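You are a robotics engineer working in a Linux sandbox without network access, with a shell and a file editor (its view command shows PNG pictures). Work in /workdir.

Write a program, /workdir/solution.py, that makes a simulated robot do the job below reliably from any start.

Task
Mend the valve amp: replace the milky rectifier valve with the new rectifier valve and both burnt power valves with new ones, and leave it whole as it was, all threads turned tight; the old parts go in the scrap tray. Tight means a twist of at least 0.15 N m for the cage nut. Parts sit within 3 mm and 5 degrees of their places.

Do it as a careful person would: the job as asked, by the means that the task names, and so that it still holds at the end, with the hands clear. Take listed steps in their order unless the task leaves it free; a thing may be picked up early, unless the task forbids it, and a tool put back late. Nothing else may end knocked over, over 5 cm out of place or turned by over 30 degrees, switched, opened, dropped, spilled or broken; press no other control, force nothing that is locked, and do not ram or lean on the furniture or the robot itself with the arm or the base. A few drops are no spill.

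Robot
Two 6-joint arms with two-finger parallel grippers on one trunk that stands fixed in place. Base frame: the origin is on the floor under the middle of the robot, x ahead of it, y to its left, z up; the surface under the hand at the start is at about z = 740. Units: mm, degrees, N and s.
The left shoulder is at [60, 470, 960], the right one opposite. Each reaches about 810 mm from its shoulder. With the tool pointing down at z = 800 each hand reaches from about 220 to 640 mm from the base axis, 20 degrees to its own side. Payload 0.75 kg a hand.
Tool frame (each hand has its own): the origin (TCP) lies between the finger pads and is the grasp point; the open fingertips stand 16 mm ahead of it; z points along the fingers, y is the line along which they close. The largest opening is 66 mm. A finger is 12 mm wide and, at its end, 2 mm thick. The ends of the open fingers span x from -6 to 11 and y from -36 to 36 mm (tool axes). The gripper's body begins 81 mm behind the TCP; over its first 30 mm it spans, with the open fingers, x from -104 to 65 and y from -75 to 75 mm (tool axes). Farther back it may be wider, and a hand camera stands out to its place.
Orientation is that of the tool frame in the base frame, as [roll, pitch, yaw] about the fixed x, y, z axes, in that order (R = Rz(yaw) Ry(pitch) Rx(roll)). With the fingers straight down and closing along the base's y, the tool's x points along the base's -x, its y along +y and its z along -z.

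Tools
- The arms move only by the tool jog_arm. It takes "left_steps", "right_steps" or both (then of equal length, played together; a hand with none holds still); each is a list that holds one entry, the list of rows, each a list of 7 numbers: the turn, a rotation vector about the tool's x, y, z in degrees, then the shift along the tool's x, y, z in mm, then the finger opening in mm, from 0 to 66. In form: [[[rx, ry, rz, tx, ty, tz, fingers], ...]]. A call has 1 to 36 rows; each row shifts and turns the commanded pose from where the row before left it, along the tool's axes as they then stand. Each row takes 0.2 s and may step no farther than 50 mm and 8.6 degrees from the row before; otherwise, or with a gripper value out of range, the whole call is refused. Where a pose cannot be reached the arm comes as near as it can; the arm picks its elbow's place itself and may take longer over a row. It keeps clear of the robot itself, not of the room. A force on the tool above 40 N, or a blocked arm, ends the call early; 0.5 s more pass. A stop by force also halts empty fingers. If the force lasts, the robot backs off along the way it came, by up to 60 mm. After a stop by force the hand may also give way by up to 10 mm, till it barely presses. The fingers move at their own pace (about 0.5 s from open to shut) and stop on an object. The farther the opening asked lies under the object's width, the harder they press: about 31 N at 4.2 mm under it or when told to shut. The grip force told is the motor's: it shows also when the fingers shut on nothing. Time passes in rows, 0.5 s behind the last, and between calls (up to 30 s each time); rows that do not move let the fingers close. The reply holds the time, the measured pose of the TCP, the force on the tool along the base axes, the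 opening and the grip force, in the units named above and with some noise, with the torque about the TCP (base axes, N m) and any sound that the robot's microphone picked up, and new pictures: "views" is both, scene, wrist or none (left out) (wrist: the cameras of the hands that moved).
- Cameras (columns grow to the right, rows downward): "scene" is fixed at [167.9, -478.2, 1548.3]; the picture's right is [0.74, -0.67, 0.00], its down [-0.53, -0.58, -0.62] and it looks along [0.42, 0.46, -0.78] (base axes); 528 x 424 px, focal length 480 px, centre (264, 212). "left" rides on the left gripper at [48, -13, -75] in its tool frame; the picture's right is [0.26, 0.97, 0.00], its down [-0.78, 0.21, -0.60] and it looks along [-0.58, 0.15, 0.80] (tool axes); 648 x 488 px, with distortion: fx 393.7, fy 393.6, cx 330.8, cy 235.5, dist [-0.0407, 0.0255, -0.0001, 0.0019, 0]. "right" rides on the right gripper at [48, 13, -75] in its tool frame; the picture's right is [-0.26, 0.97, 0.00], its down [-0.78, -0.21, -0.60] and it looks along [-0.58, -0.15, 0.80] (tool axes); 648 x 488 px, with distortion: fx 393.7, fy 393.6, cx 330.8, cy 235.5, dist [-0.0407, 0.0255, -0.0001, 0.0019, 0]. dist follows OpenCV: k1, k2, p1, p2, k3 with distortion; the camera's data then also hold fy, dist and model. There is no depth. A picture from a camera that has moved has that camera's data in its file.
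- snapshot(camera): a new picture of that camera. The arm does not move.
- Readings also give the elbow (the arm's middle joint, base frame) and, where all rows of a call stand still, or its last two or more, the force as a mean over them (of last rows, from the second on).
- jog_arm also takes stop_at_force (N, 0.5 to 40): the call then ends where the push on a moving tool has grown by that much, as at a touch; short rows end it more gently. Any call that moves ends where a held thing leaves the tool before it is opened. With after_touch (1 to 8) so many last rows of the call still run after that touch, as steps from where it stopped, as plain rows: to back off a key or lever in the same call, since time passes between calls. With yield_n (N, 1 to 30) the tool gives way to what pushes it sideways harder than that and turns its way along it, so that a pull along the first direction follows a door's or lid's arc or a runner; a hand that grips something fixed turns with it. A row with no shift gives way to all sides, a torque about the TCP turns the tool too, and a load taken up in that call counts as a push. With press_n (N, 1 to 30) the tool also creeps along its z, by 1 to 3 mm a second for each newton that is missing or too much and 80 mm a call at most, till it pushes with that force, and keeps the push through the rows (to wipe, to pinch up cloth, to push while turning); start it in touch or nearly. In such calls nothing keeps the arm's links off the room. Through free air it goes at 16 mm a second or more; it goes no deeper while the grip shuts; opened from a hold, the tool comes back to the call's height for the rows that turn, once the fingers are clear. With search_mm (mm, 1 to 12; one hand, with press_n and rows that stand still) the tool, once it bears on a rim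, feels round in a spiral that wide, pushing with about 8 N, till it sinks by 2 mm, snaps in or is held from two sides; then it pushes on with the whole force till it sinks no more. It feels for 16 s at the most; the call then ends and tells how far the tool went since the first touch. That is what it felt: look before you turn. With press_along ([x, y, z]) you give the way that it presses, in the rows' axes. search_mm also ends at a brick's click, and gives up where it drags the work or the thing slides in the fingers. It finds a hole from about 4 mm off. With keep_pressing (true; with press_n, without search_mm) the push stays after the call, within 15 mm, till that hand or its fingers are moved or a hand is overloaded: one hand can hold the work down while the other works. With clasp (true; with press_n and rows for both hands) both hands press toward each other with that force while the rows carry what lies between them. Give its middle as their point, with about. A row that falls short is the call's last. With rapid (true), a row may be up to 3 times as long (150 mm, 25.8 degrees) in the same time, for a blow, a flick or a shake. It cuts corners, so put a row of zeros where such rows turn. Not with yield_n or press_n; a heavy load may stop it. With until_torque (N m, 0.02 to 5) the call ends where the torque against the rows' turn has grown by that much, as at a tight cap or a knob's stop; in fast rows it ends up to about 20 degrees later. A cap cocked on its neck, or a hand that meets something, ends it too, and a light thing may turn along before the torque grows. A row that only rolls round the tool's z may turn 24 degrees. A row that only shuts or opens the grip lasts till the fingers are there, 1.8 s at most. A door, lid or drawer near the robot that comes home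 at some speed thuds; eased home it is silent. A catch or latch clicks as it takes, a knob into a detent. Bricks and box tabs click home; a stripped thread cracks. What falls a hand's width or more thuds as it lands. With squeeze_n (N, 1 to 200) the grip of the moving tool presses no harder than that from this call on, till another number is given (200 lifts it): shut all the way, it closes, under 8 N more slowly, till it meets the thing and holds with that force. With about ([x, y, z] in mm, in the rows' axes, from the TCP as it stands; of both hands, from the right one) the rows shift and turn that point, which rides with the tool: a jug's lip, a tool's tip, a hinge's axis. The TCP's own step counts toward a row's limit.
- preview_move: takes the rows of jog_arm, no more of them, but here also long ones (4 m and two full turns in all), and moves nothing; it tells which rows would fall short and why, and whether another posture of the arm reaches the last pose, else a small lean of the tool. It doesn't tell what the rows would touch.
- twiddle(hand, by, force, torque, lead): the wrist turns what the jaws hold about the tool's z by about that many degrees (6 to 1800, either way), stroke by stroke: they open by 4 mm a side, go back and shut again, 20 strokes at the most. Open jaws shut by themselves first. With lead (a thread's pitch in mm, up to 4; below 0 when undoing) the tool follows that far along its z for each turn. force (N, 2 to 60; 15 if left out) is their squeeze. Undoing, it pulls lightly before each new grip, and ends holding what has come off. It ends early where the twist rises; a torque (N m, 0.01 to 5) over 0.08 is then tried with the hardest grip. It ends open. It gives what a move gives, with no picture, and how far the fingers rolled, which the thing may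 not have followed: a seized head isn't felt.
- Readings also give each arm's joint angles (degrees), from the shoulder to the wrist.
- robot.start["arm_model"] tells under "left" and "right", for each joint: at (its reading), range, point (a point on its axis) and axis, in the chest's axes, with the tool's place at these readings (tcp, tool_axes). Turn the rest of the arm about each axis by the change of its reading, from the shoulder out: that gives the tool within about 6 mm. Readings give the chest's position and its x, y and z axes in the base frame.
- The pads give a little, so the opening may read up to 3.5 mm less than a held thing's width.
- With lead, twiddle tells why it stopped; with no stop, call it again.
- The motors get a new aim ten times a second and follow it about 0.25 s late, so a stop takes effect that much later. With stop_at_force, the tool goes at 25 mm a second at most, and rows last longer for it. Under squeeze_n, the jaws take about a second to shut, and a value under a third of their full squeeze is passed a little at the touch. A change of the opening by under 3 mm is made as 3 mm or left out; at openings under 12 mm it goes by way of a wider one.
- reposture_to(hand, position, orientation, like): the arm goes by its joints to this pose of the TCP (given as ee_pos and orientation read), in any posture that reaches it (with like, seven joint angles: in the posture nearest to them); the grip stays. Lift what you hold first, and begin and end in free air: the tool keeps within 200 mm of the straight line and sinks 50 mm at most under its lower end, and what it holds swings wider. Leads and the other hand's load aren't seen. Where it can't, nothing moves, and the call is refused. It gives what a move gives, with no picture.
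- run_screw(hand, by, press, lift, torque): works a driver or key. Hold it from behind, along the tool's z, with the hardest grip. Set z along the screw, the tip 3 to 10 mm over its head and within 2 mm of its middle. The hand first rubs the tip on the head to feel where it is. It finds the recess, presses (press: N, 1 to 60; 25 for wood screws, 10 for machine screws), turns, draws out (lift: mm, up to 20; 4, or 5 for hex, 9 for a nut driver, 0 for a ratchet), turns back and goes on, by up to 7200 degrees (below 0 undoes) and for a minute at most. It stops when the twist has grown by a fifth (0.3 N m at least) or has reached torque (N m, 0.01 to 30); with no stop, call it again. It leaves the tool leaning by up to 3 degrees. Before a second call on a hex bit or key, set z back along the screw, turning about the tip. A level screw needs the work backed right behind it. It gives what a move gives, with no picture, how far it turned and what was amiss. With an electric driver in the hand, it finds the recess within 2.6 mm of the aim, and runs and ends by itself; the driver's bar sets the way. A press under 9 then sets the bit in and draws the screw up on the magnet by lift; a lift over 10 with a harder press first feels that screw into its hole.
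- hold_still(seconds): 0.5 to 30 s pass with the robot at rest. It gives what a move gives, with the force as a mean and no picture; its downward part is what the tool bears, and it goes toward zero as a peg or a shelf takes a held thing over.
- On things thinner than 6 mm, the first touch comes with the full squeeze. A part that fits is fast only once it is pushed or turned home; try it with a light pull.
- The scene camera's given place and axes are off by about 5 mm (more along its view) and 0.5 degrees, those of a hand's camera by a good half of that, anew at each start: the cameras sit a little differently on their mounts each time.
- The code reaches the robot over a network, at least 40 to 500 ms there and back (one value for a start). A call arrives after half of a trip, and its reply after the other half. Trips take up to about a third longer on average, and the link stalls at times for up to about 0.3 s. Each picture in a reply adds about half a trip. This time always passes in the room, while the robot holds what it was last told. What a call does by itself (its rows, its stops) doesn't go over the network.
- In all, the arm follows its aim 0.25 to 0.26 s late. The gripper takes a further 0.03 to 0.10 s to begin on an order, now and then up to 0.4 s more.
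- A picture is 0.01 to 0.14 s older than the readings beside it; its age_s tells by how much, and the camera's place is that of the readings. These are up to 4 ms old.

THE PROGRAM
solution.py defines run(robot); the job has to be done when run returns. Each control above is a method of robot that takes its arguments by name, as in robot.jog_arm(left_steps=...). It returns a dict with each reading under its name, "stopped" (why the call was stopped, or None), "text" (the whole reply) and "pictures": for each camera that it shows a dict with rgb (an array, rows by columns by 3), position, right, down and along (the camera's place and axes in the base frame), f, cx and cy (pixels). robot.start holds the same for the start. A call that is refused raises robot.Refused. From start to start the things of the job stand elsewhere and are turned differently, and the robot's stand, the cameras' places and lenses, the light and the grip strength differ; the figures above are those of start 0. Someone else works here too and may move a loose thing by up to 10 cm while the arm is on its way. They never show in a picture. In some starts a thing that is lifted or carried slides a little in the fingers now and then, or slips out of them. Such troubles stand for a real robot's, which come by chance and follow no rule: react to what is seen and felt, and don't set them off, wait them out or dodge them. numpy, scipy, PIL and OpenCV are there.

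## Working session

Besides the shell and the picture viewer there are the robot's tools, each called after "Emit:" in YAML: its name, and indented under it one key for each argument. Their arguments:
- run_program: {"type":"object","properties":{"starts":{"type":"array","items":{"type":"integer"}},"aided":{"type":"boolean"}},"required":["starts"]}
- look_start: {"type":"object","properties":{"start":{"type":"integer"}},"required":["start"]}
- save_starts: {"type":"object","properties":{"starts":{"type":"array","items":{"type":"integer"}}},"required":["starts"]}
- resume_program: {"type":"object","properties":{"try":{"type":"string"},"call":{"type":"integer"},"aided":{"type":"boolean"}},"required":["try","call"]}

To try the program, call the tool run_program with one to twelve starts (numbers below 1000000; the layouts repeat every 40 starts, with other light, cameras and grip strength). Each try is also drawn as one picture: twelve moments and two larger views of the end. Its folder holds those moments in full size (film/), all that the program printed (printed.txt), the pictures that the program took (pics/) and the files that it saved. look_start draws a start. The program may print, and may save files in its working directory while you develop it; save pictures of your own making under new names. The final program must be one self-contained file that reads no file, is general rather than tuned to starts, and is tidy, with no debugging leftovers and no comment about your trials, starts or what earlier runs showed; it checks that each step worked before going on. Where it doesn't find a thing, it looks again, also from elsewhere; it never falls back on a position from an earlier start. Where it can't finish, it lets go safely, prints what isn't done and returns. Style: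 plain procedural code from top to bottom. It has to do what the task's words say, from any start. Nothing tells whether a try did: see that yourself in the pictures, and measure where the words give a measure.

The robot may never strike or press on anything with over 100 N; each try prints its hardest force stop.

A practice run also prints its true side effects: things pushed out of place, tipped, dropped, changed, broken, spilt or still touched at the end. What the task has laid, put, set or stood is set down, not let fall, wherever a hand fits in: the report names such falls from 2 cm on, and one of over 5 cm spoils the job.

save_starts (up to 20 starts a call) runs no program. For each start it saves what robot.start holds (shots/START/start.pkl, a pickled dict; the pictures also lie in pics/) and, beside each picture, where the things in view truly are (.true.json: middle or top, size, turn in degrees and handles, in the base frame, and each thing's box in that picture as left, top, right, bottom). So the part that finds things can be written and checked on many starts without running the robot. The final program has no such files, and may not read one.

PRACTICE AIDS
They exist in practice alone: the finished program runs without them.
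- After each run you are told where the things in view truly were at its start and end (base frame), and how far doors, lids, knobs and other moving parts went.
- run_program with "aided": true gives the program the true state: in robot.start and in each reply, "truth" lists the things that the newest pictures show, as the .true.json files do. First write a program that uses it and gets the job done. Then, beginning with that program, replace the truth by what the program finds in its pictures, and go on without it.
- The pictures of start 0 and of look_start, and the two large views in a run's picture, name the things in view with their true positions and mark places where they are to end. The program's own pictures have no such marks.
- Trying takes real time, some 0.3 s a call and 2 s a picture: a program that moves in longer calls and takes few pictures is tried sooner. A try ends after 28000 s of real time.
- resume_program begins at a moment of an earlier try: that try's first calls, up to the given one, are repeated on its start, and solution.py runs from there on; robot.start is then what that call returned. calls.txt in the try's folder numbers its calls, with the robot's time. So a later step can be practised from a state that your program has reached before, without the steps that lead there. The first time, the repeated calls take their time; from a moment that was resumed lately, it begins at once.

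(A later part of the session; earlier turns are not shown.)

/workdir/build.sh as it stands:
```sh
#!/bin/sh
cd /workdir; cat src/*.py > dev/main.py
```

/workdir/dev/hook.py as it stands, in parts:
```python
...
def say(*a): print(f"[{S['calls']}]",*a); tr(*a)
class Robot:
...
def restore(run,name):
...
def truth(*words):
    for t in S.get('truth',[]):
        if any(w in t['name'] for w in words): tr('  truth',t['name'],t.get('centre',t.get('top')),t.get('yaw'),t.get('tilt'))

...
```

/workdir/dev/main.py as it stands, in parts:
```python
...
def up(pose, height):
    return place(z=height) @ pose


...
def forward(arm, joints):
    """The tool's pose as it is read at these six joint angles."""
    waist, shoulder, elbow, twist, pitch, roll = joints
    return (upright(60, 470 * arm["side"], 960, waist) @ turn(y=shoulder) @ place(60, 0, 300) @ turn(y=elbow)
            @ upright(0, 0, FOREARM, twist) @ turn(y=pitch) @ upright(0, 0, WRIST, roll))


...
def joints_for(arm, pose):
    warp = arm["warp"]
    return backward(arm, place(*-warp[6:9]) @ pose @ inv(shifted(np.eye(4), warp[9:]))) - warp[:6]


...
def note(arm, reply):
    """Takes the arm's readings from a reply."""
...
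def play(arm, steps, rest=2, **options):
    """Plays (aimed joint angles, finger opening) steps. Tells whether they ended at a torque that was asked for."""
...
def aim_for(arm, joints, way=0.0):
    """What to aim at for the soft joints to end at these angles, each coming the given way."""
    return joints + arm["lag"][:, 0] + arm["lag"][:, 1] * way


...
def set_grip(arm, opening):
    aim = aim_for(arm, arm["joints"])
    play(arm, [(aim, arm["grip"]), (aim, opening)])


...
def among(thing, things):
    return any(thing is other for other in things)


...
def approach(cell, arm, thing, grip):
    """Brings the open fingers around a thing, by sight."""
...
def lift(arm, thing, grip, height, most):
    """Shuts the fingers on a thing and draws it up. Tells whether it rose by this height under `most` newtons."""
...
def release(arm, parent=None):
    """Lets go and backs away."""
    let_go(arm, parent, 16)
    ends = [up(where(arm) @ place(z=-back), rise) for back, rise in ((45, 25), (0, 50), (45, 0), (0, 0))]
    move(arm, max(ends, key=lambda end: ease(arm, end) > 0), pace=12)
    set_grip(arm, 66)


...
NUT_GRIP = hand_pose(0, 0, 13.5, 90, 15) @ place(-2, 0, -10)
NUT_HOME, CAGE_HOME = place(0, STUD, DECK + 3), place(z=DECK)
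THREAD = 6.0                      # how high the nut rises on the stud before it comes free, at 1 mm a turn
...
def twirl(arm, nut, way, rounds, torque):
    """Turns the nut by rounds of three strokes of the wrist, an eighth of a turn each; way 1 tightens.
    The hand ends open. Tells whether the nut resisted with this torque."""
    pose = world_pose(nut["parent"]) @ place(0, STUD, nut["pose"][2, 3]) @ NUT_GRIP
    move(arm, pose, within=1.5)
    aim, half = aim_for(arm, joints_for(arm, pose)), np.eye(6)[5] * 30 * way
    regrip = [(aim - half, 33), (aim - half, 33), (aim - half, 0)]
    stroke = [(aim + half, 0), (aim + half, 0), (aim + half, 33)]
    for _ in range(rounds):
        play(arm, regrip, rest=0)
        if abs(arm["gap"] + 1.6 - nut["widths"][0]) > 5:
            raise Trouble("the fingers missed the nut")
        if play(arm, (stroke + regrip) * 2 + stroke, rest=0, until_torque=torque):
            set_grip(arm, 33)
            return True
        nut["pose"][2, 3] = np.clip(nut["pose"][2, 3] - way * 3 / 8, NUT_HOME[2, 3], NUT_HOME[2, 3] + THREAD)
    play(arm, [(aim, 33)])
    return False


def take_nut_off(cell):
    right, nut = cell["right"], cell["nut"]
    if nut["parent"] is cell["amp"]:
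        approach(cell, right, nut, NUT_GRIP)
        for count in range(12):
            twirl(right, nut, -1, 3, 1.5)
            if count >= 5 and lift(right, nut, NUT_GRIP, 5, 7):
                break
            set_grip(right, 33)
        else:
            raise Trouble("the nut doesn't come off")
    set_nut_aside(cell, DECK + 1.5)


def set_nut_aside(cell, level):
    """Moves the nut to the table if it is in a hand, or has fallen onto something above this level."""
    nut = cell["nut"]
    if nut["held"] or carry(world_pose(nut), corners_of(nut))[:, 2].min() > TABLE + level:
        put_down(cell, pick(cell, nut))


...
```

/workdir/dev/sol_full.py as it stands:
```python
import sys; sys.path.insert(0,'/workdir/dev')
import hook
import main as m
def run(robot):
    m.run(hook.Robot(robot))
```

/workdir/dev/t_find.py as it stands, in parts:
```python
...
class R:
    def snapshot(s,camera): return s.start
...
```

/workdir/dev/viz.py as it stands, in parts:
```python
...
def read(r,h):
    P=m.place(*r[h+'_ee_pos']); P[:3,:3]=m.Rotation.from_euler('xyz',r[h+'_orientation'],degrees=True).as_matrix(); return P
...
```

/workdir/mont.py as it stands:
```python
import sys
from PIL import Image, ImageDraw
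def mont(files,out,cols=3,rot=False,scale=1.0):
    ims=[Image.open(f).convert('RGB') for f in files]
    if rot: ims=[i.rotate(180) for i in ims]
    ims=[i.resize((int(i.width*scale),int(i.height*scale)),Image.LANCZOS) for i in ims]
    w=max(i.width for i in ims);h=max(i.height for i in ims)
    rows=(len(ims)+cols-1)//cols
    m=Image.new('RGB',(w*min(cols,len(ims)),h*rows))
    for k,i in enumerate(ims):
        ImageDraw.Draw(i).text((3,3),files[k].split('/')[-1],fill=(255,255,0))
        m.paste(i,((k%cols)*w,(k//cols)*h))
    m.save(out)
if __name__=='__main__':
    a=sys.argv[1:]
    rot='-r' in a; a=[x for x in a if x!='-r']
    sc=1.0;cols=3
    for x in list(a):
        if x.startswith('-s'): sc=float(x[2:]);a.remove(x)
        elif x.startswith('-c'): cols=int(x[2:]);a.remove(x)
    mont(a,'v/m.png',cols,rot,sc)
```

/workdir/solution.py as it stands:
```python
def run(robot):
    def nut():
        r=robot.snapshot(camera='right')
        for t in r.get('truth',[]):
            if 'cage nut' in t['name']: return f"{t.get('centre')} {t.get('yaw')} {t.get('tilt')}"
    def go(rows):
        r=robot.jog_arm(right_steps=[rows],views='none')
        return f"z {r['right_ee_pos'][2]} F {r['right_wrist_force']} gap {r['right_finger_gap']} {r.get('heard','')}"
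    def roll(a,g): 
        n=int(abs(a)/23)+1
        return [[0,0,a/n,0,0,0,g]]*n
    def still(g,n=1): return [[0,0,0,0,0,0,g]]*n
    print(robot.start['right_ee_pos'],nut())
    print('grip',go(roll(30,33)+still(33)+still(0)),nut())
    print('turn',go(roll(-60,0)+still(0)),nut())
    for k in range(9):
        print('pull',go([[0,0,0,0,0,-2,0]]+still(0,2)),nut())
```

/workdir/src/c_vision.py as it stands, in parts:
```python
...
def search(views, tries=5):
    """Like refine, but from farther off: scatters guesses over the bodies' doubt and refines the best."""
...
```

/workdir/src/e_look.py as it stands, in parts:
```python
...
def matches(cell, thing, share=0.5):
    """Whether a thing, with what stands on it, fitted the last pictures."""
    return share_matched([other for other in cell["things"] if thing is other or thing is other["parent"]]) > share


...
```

```bash
cd /workdir
python3 - <<'E'
p='/workdir/src/f_job.py'
s=open(p).read()
old='''    aim, half = aim_for(arm, joints_for(arm, pose)), np.eye(6)[5] * 30 * way
'''
new='''    aim, half = aim_for(arm, joints_for(arm, pose)), HALF_STROKE * way
'''
assert old in s; s=s.replace(old,new)
old='''NUT_HOME, CAGE_HOME ='''
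new='''HALF_STROKE = np.array([0, 0, 0, 0, 0, 30])
NUT_HOME, CAGE_HOME ='''
assert old in s; s=s.replace(old,new)
old='''def take_nut_off(cell):
    right, nut = cell["right"], cell["nut"]
    if nut["parent"] is cell["amp"]:
        approach(cell, right, nut, NUT_GRIP)
        for count in range(12):
            twirl(right, nut, -1, 3, 1.5)
            if count >= 5 and lift(right, nut, NUT_GRIP, 5, 7):
                break
            set_grip(right, 33)
        else:
'''
new='''def lift_nut(arm, nut):
    """Tries to lift the nut right after an undoing half stroke, since a fresh grip can turn it back into its thread."""
    aim = aim_for(arm, arm["joints"])
    play(arm, [(aim + HALF_STROKE, 33), (aim + HALF_STROKE, 33), (aim + HALF_STROKE, 0), (aim, 0)])
    if lift(arm, nut, NUT_GRIP, 5, 9):
        return True
    set_grip(arm, 33)
    return False


def take_nut_off(cell):
    right, nut = cell["right"], cell["nut"]
    if nut["parent"] is cell["amp"]:
        approach(cell, right, nut, NUT_GRIP)
        for count in range(12):
            twirl(right, nut, -1, 3, 1.5)
            if count >= 5 and lift_nut(right, nut):
                break
        else:
'''
assert old in s; s=s.replace(old,new)
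open(p,'w').write(s)
E
./build.sh
cat > dev/sol_res.py <<'E'
import sys; sys.path.insert(0,'/workdir/dev')
import hook
import main as m
def run(robot):
    start=robot.start
    robot=hook.Robot(robot)
    cell=hook.restore('048_start125','s1'); nut=cell['nut']; R=cell['right']
    for a in cell['left'],R:
        m.note(a,start); a['aim']=m.forward(a,m.aim_for(a,a['joints']))
    nut.update(pose=m.up(m.NUT_HOME,6),parent=cell['amp'])
    m.set_grip(R,33)
    m.release(R)
    m.approach(cell,R,nut,m.NUT_GRIP)
    m.twirl(R,nut,-1,0,1.5)
    robot.snapshot(camera='right'); hook.truth('cage nut')
    hook.say('lift',m.lift_nut(R,nut))
    robot.snapshot(camera='right'); hook.truth('cage nut')
    m.set_nut_aside(cell,55)
E
cp dev/sol_res.py solution.py
grep -n -B6 -A14 hold_still runs/047_start128/calls.txt | cut -d- -f2- | tr '\n' ';'; ls runs/047_start128/pics | grep png | tr '\n' ' ' | cut -c1-900
```

```text
186 511.8 s jog_arm;187 511.9 s snapshot;188 518.7 s jog_arm;189 518.9 s snapshot;190 521.5 s jog_arm;191 521.7 s snapshot;192:192 523.7 s hold_still;193 525.1 s jog_arm;194 528.0 s jog_arm;195 529.4 s jog_arm;196:196 530.6 s hold_still;197 534.5 s jog_arm;198 534.7 s snapshot;199 541.2 s jog_arm;200 541.3 s snapshot;201 545.2 s snapshot;202 549.7 s jog_arm;203 549.8 s snapshot;204 552.8 s jog_arm;205 553.0 s snapshot;206 555.0 s jog_arm;207 557.5 s jog_arm;208 559.3 s jog_arm;209 561.2 s jog_arm;210 563.0 s jog_arm;000_left.png 000_right.png 000_scene.png 004_left.png 006_left.png 008_left.png 009_left.png 013_right.png 015_right.png 018_right.png 019_right.png 023_left.png 026_left.png 027_left.png 031_right.png 034_right.png 035_right.png 038_right.png 041_right.png 127_right.png 129_right.png 138_right.png 140_right.png 143_right.png 156_right.png 158_right.png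 167_right.png 170_left.png 172_left.png 183_left.png 195_left.png 198_left.png 200_left.png 213_left.png 222_left.png 224_left.png 227_left.png 234_left.png 236_left.png 237_left.png 240_left.png 242_left.png 256_left.png 264_left.png 267_right.png 270_right.png 282_right.png 283_left.png 285_right.png 286_left.png 296_right.png 297_left.png 300_right.png 302_right.png 315_right.png 316_left.png 319_right.png 320_left.png 330_right.png 331_left.png 334_right.png 336_right.png 349_right.png 350_left.png 357_right.png 358_left.png 360_right
```

Emit:
resume_program:
  try: "047_start125"
  call: 93
  aided: true

```text
start 125: the program ran to its end; ended at 383 s after 30 calls; force stops 0; side effects: none; picture: runs/052_start125/film.png
truly, at the start (base frame, mm): valve cage middle [501.0, -50.0, 854.0], turned -90.0 degrees; new rectifier valve middle [579.0, -283.0, 789.0], turned -82.0 degrees; new power valve middle [516.0, -292.0, 785.0], turned -82.0 degrees; new power valve middle [452.0, -301.0, 785.0], turned -82.0 degrees; cage nut middle [501.0, -174.0, 806.0], turned -90.0 degrees; milky rectifier valve middle [501.0, 7.0, 841.0], turned -90.0 degrees; burnt power valve middle [501.0, -50.0, 837.0], turned -90.0 degrees; burnt power valve middle [501.0, -107.0, 837.0], turned -90.0 degrees; scrap tray top [537.0, 230.0, 744.0], turned -90.0 degrees; valve amplifier middle [540.0, -50.0, 800.0], turned -90.0 degrees
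truly, at the end (base frame, mm): valve cage middle [500.0, -50.0, 854.0], turned -90.0 degrees; new rectifier valve middle [579.0, -283.0, 789.0], turned -82.0 degrees; new power valve middle [516.0, -292.0, 785.0], turned -82.0 degrees; new power valve middle [452.0, -301.0, 785.0], turned -82.0 degrees; cage nut middle [371.0, -109.0, 749.0], turned 70.0 degrees; milky rectifier valve middle [501.0, 8.0, 841.0], turned -90.0 degrees; burnt power valve middle [500.0, -49.0, 837.0], turned -90.0 degrees; burnt power valve middle [500.0, -106.0, 837.0], turned -90.0 degrees; scrap tray top [537.0, 230.0, 744.0], turned -90.0 degrees; valve amplifier middle [539.0, -50.0, 800.0], turned -90.0 degrees; valve holder middle [516.0, -292.0, 748.0], turned -82.0 degrees; thumb nut middle [527.0, -385.0, 748.0], turned -90.0 degrees; tone knob middle [582.0, -385.0, 750.0], turned -90.0 degrees; power plug middle [310.0, 515.0, 746.0], turned 80.0 degrees; scrap tray middle [537.0, 230.0, 755.0], turned -90.0 degrees; power plug middle [310.0, 555.0, 746.0], turned -60.0 degrees
[123] lift True
```

```bash
cd /workdir && tail -28 runs/052_start125/trace.txt | cut -c1-190; python3 mont.py -c2 runs/047_start128/pics/{224,227,240,242}_left.png
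```

```text
[113 340s] set_grip<approach r 4  [ 500.4 -184.9  865.2] F [ 0.2  0.3 -0.2] Tz -0.04 gap 39.6  
[114 343s] move<approach r 10  [ 500.  -174.1  826. ] F [ 0.6  0.3 -0.3] Tz 0.01 gap 39.6  
[115 344s] move<twirl r 6  [ 499.2 -175.4  825.2] F [-2.3 -1.6 -0.8] Tz -0.03 gap 39.6  
[116 346s] twirl r 3  [ 500.4 -175.2  825.6] F [ 1.6  0.9 -0.4] Tz 0.04 gap 32.6  
[116 346s] TWIRL (-1, 0, 1.5) False z 6.0
[117 346s]   truth cage nut [500.0, -173.0, 812.0] 71.0 0
[118 350s] lift_nut r 10  [ 499.8 -174.5  826. ] F [-1.3 -0.2  0.1] Tz -0.07 gap 22.6  
[119 351s] set_grip<lift r 4  [ 499.9 -174.5  826.2] F [-1.2 -0.4 -0.3] Tz -0.02 gap 22.6  
[120 353s] push<pull r 7  [ 500.4 -173.5  827.7] F [-3.5 -2.1 -2.8] Tz -0.04 gap 22.2  
[121 356s] push<pull r 7  [ 500.7 -172.5  830.4] F [-3.3 -1.  -4.1] Tz -0.04 gap 21.5  
[122 358s] push<pull r 7  [ 502.1 -171.9  838.4] F [ 2.2  1.3 -2.1] Tz 0.01 gap 21.5  
[123 360s] move<lift r 8  [ 500.6 -172.5  864.5] F [-1.1 -1.5 -1.3] Tz 0.01 gap 21.5  
[123 360s] lift True
[124 360s]   truth cage nut [500.0, -173.0, 850.0] 70.0 1
[125 360s] LOOK put_down ok amp 0.60/138 r[ 0.  -0.5 -0.   0.1 -0.1  0. ] nut 0.89/151 d[ 0.1 -1.2  0.1 -0.8  0.1  0. ] 1.3s
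[126 369s] travel<put_down r 21  [ 373.4 -110.1  806.8] F [ 0.2  0.3 -1.1] Tz -0.02 gap 21.5  
[127 369s] LOOK put_down ok amp 0.92/95 r[ 0.2  0.7 -1.5  0.  -0.  -0.1] nut 0.94/150 d[ 0.1 -0.  -0.  -0.2  0.1  0. ] 1.2s
[128 372s] move<put_down r 7  [ 371.9 -109.9  776.2] F [ 0.2  0.1 -0.5] Tz 0.0 gap 21.5  
[129 374s] lower<put_down r 6  [ 371.3 -111.1  762.7] F [1.1 1.2 0.7] Tz 0.04 gap 21.5  
[130 376s] lower<put_down r 4  [ 371.7 -110.6  762.4] F [-3.9 -4.9  5.2] Tz -0.02 gap 21.5  
[131 377s] set_grip<let_go r 4  [ 371.8 -110.7  762.3] F [ 1.   0.8 -0.7] Tz 0.0 gap 37.4  
[132 380s] move<release r 11  [ 371.4 -123.1  830.2] F [-0.7 -1.1 -1.6] Tz -0.02 gap 37.4  
[133 382s] set_grip<release r 4  [ 371.  -122.9  830.6] F [-1.7 -1.1 -0.4] Tz -0.06 gap 65.5  
[133 382s] SETTLE nut [ 368.6 -113.   749. ] -1/0 -> [ 368.6 -113.   749. ] -1/0 
[133 382s]   truth cage nut [371.0, -109.0, 749.0] 70.0 0
[134 382s] LOOK sight ok amp 0.96/169 r[ 0.4  0.  -0.1  0.1 -0.1 -0.1] nut 0.92/103 d[-0.5  0.1  0.   0.   0.   0.1] 1.2s
[134 382s] SETTLE nut [ 368.1 -112.8  749. ] -1/0 -> [ 368.1 -112.8  749. ] -1/0 
[134 382s]   truth cage nut [371.0, -109.0, 749.0] 70.0 0
```

View /workdir/v/m.png

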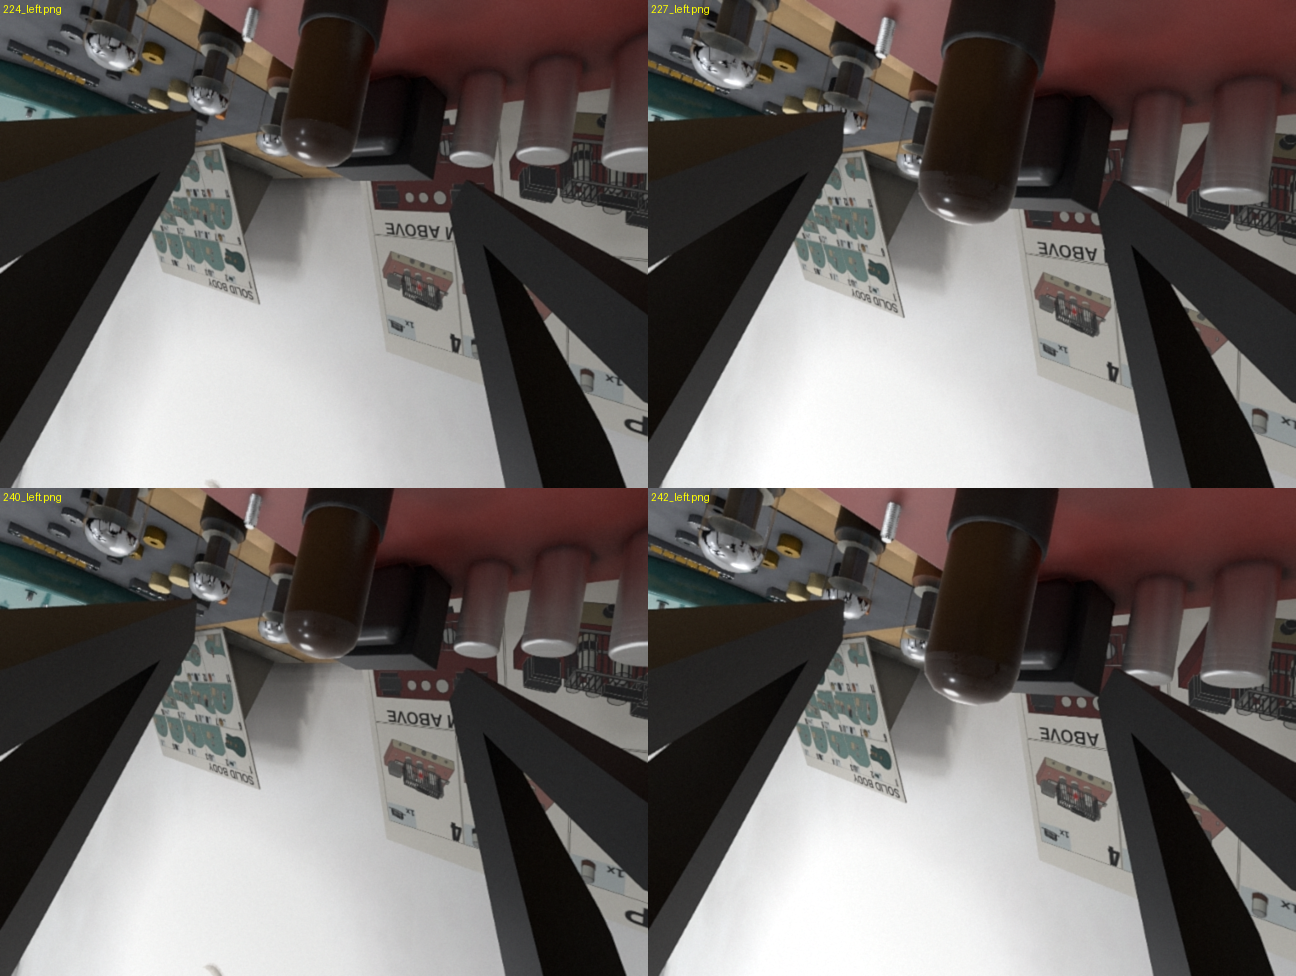

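```bash
cd /workdir && grep -h 'LOOK sight' runs/04[0235]_start*/trace.txt | grep old2 | sed -E 's/ [lr]\[[^]]*\]//; s/ d\[.*//' | awk '{print $5,$7,$9}' | paste - - | sort -k6,6 | head -50; python3 - <<'E'
import glob,re,collections,numpy as np
d=collections.defaultdict(list)
for f in glob.glob('/workdir/runs/04[35]_start*/trace.txt'):
    for l in open(f):
        m=re.search(r'LOOK (\w+) (\w+) amp ([\d.]+)/(\d+).*?\] (?:[lr]\[.*?\] )?(\w+) ([\d.]+)/(\d+)',l)
        if m: d[m[1],m[5]].append((float(m[3]),int(m[4]),float(m[6]),int(m[7]),m[2]=='ok'))
for k,v in sorted(d.items()):
    v=np.array(v,float); tot=(v[:,0]*v[:,1]+v[:,2]*v[:,3])/(v[:,1]+v[:,3]+6); own=v[:,2]*v[:,3]/(v[:,3]+6)
    print(k,len(v),'fail',int((1-v[:,4]).sum()),'amp+thing min %.2f med %.2f'%(tot.min(),np.median(tot)),'thing min %.2f med %.2f'%(own.min(),np.median(own)))
E
```

```text
ok 0.83/142 0.60/68	ok 0.73/131 0.54/92
ok 0.86/135 0.66/62	ok 0.77/133 0.62/83
ok 0.85/148 0.65/67	ok 0.78/132 0.62/85
ok 0.78/147 0.58/67	ok 0.70/126 0.62/89
ok 0.80/141 0.63/63	ok 0.69/127 0.62/90
ok 0.84/133 0.67/61	ok 0.77/132 0.64/87
ok 0.87/143 0.75/67	ok 0.84/134 0.64/87
ok 0.81/146 0.72/67	ok 0.72/134 0.65/89
ok 0.89/152 0.82/71	ok 0.82/142 0.66/87
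ok 0.78/141 0.59/62	ok 0.77/123 0.66/90
ok 0.90/143 0.73/66	ok 0.83/130 0.67/91
ok 0.78/140 0.80/67	ok 0.78/136 0.69/89
ok 0.87/145 0.74/64	ok 0.79/130 0.70/83
ok 0.93/142 0.71/65	ok 0.85/119 0.70/90
ok 0.86/148 0.68/69	ok 0.84/152 0.71/86
ok 0.79/140 0.77/65	ok 0.73/125 0.71/89
ok 0.84/143 0.75/70	ok 0.69/130 0.71/90
ok 0.82/144 0.78/67	ok 0.77/132 0.71/91
ok 0.83/148 0.77/64	ok 0.79/122 0.72/85
ok 0.84/145 0.72/72	ok 0.80/131 0.72/93
ok 0.85/146 0.80/62	ok 0.82/125 0.73/84
ok 0.78/138 0.69/56	ok 0.72/129 0.73/85
ok 0.86/142 0.81/69	ok 0.74/132 0.73/90
ok 0.83/148 0.71/69	ok 0.77/122 0.75/92
ok 0.86/146 0.78/70	ok 0.79/138 0.81/86
ok 0.82/148 0.85/67	ok 0.83/127 0.84/87
('check_home', 'cage') 22 fail 0 amp+thing min 0.79 med 0.83 thing min 0.70 med 0.78
('check_home', 'new0') 20 fail 0 amp+thing min 0.75 med 0.78 thing min 0.68 med 0.74
('check_home', 'new1') 20 fail 0 amp+thing min 0.79 med 0.83 thing min 0.72 med 0.76
('check_home', 'new2') 20 fail 0 amp+thing min 0.79 med 0.82 thing min 0.63 med 0.66
('check_home', 'nut') 20 fail 0 amp+thing min 0.67 med 0.80 thing min 0.73 med 0.84
('confirm', 'cage') 5 fail 0 amp+thing min 0.87 med 0.90 thing min 0.82 med 0.87
('confirm', 'holder') 20 fail 0 amp+thing min 0.74 med 0.83 thing min 0.46 med 0.64
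('confirm', 'nut') 4 fail 1 amp+thing min 0.45 med 0.84 thing min 0.46 med 0.81
('confirm', 'tray') 20 fail 0 amp+thing min 0.63 med 0.72 thing min 0.53 med 0.69
('mate', 'cage') 60 fail 0 amp+thing min 0.77 med 0.83 thing min 0.64 med 0.77
('mate', 'new0') 44 fail 0 amp+thing min 0.73 med 0.77 thing min 0.72 med 0.75
('mate', 'new1') 47 fail 0 amp+thing min 0.80 med 0.83 thing min 0.63 med 0.69
('mate', 'new2') 41 fail 0 amp+thing min 0.75 med 0.78 thing min 0.58 med 0.62
('mate', 'nut') 45 fail 0 amp+thing min 0.69 med 0.78 thing min 0.81 med 0.88
('put_cage_on', 'cage') 46 fail 0 amp+thing min 0.73 med 0.79 thing min 0.60 med 0.73
('put_down', 'cage') 42 fail 0 amp+thing min 0.62 med 0.73 thing min 0.53 med 0.68
('put_down', 'nut') 47 fail 0 amp+thing min 0.70 med 0.88 thing min 0.75 med 0.88
('scrap_valve', 'old0') 20 fail 0 amp+thing min 0.87 med 0.92 thing min 0.85 med 0.90
('scrap_valve', 'old1') 20 fail 0 amp+thing min 0.78 med 0.85 thing min 0.78 med 0.82
('scrap_valve', 'old2') 20 fail 0 amp+thing min 0.73 med 0.82 thing min 0.51 med 0.84
('scrap_valve', 'tray') 60 fail 0 amp+thing min 0.84 med 0.95 thing min 0.88 med 0.94
('sight', 'cage') 110 fail 0 amp+thing min 0.66 med 0.83 thing min 0.59 med 0.80
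('sight', 'holder') 120 fail 0 amp+thing min 0.68 med 0.82 thing min 0.53 med 0.77
('sight', 'nut') 175 fail 1 amp+thing min 0.54 med 0.82 thing min 0.04 med 0.85
('sight', 'old0') 40 fail 0 amp+thing min 0.73 med 0.79 thing min 0.78 med 0.85
('sight', 'old1') 40 fail 0 amp+thing min 0.59 med 0.72 thing min 0.62 med 0.71
('sight', 'old2') 40 fail 0 amp+thing min 0.64 med 0.76 thing min 0.53 med 0.67
('tighten_nut', 'nut') 121 fail 0 amp+thing min 0.65 med 0.77 thing min 0.67 med 0.85
```

```bash
cd /workdir && grep 'LOOK sight' runs/04[0235]_start*/trace.txt | grep -E 'old2 0\.(54|62)/(92|89|90)' | cut -c1-120; f=$(grep 'LOOK sight' runs/04[0235]_start*/trace.txt | grep -E 'old2 0\.(54|62)/(92|89|90|85)' | sed -E 's#^(runs/[^/]*)/trace.txt:\[([0-9]+) .*#\1/fit_\2_0.jpg#'); echo $f; python3 mont.py -c2 $f
```

```text
runs/040_start8/trace.txt:[182 484s] LOOK sight ok amp 0.73/131 l[ 1.1  0.5 -0.6  0.   0.1 -0.1] old2 0.54/92 d[-0.  -0.
runs/043_start72/trace.txt:[189 550s] LOOK sight ok amp 0.70/126 l[ 0.9 -0.  -0.5 -0.  -0.   0. ] old2 0.62/89 d[ 0.  -0
runs/045_start112/trace.txt:[189 576s] LOOK sight ok amp 0.69/127 l[ 0.5 -0.1 -0.8 -0.   0.1  0.1] old2 0.62/90 d[0.  0.
runs/040_start8/fit_182_0.jpg runs/043_start72/fit_189_0.jpg runs/045_start112/fit_189_0.jpg runs/045_start118/fit_186_0.jpg
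```

View /workdir/v/m.png

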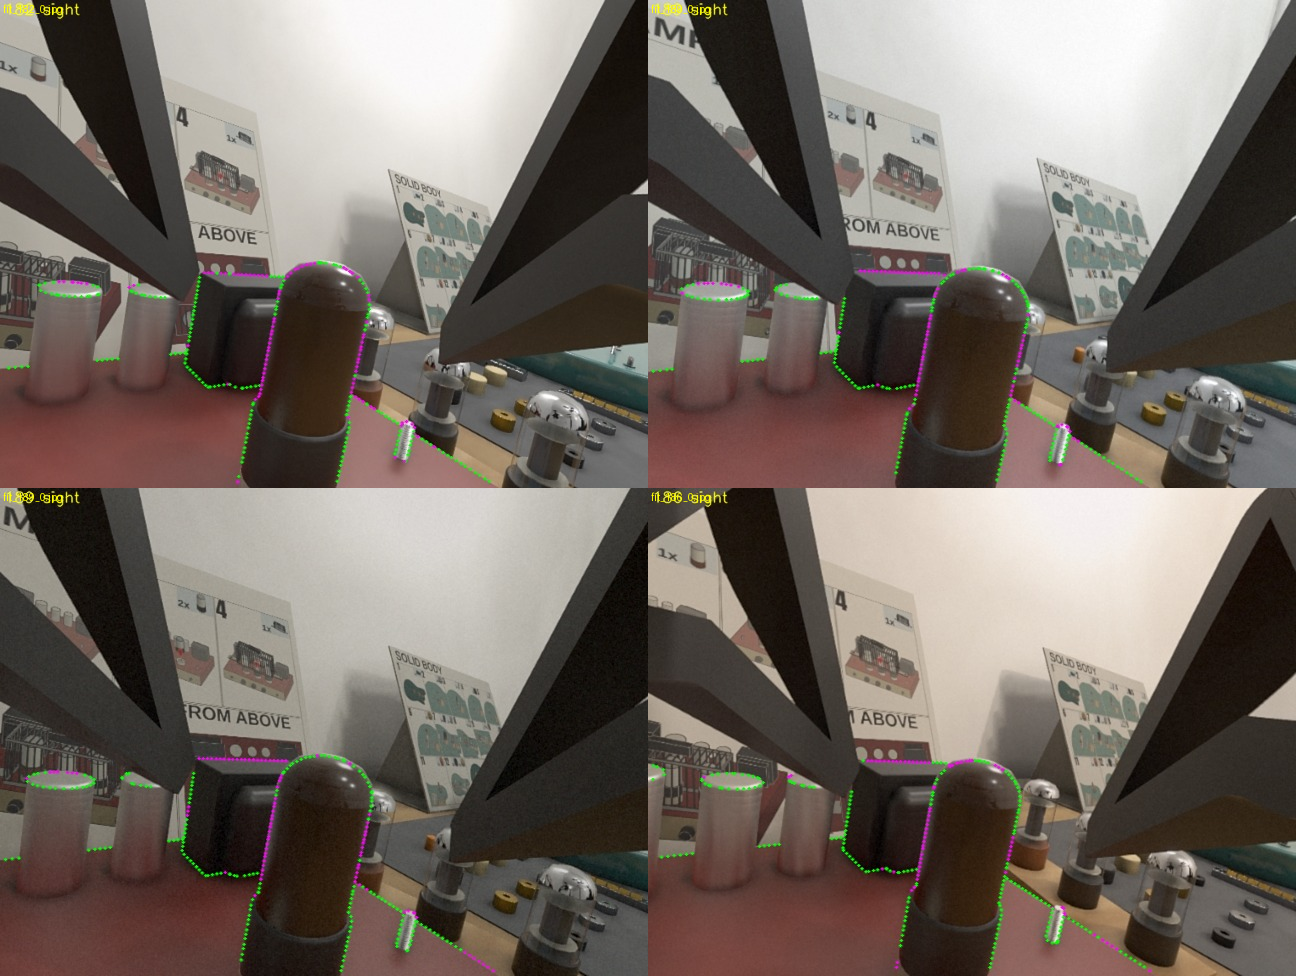

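```bash
cd /workdir && python3 - <<'E'
p='/workdir/src/e_look.py'
s=open(p).read()
old='''    """Whether a thing, with what stands on it, fitted the last pictures."""
    return'''
new='''    """Whether a thing, with what stands on it, fitted the last pictures. Less is asked of an old valve in its socket,
    where it stands dark before dark things."""
    if among(thing, cell["old"]) and thing["parent"] is cell["amp"]:
        share *= 0.75
    return'''
assert old in s
open(p,'w').write(s.replace(old,new))
E
./build.sh; cp dev/sol_full.py solution.py
```

```text
(no output)
```

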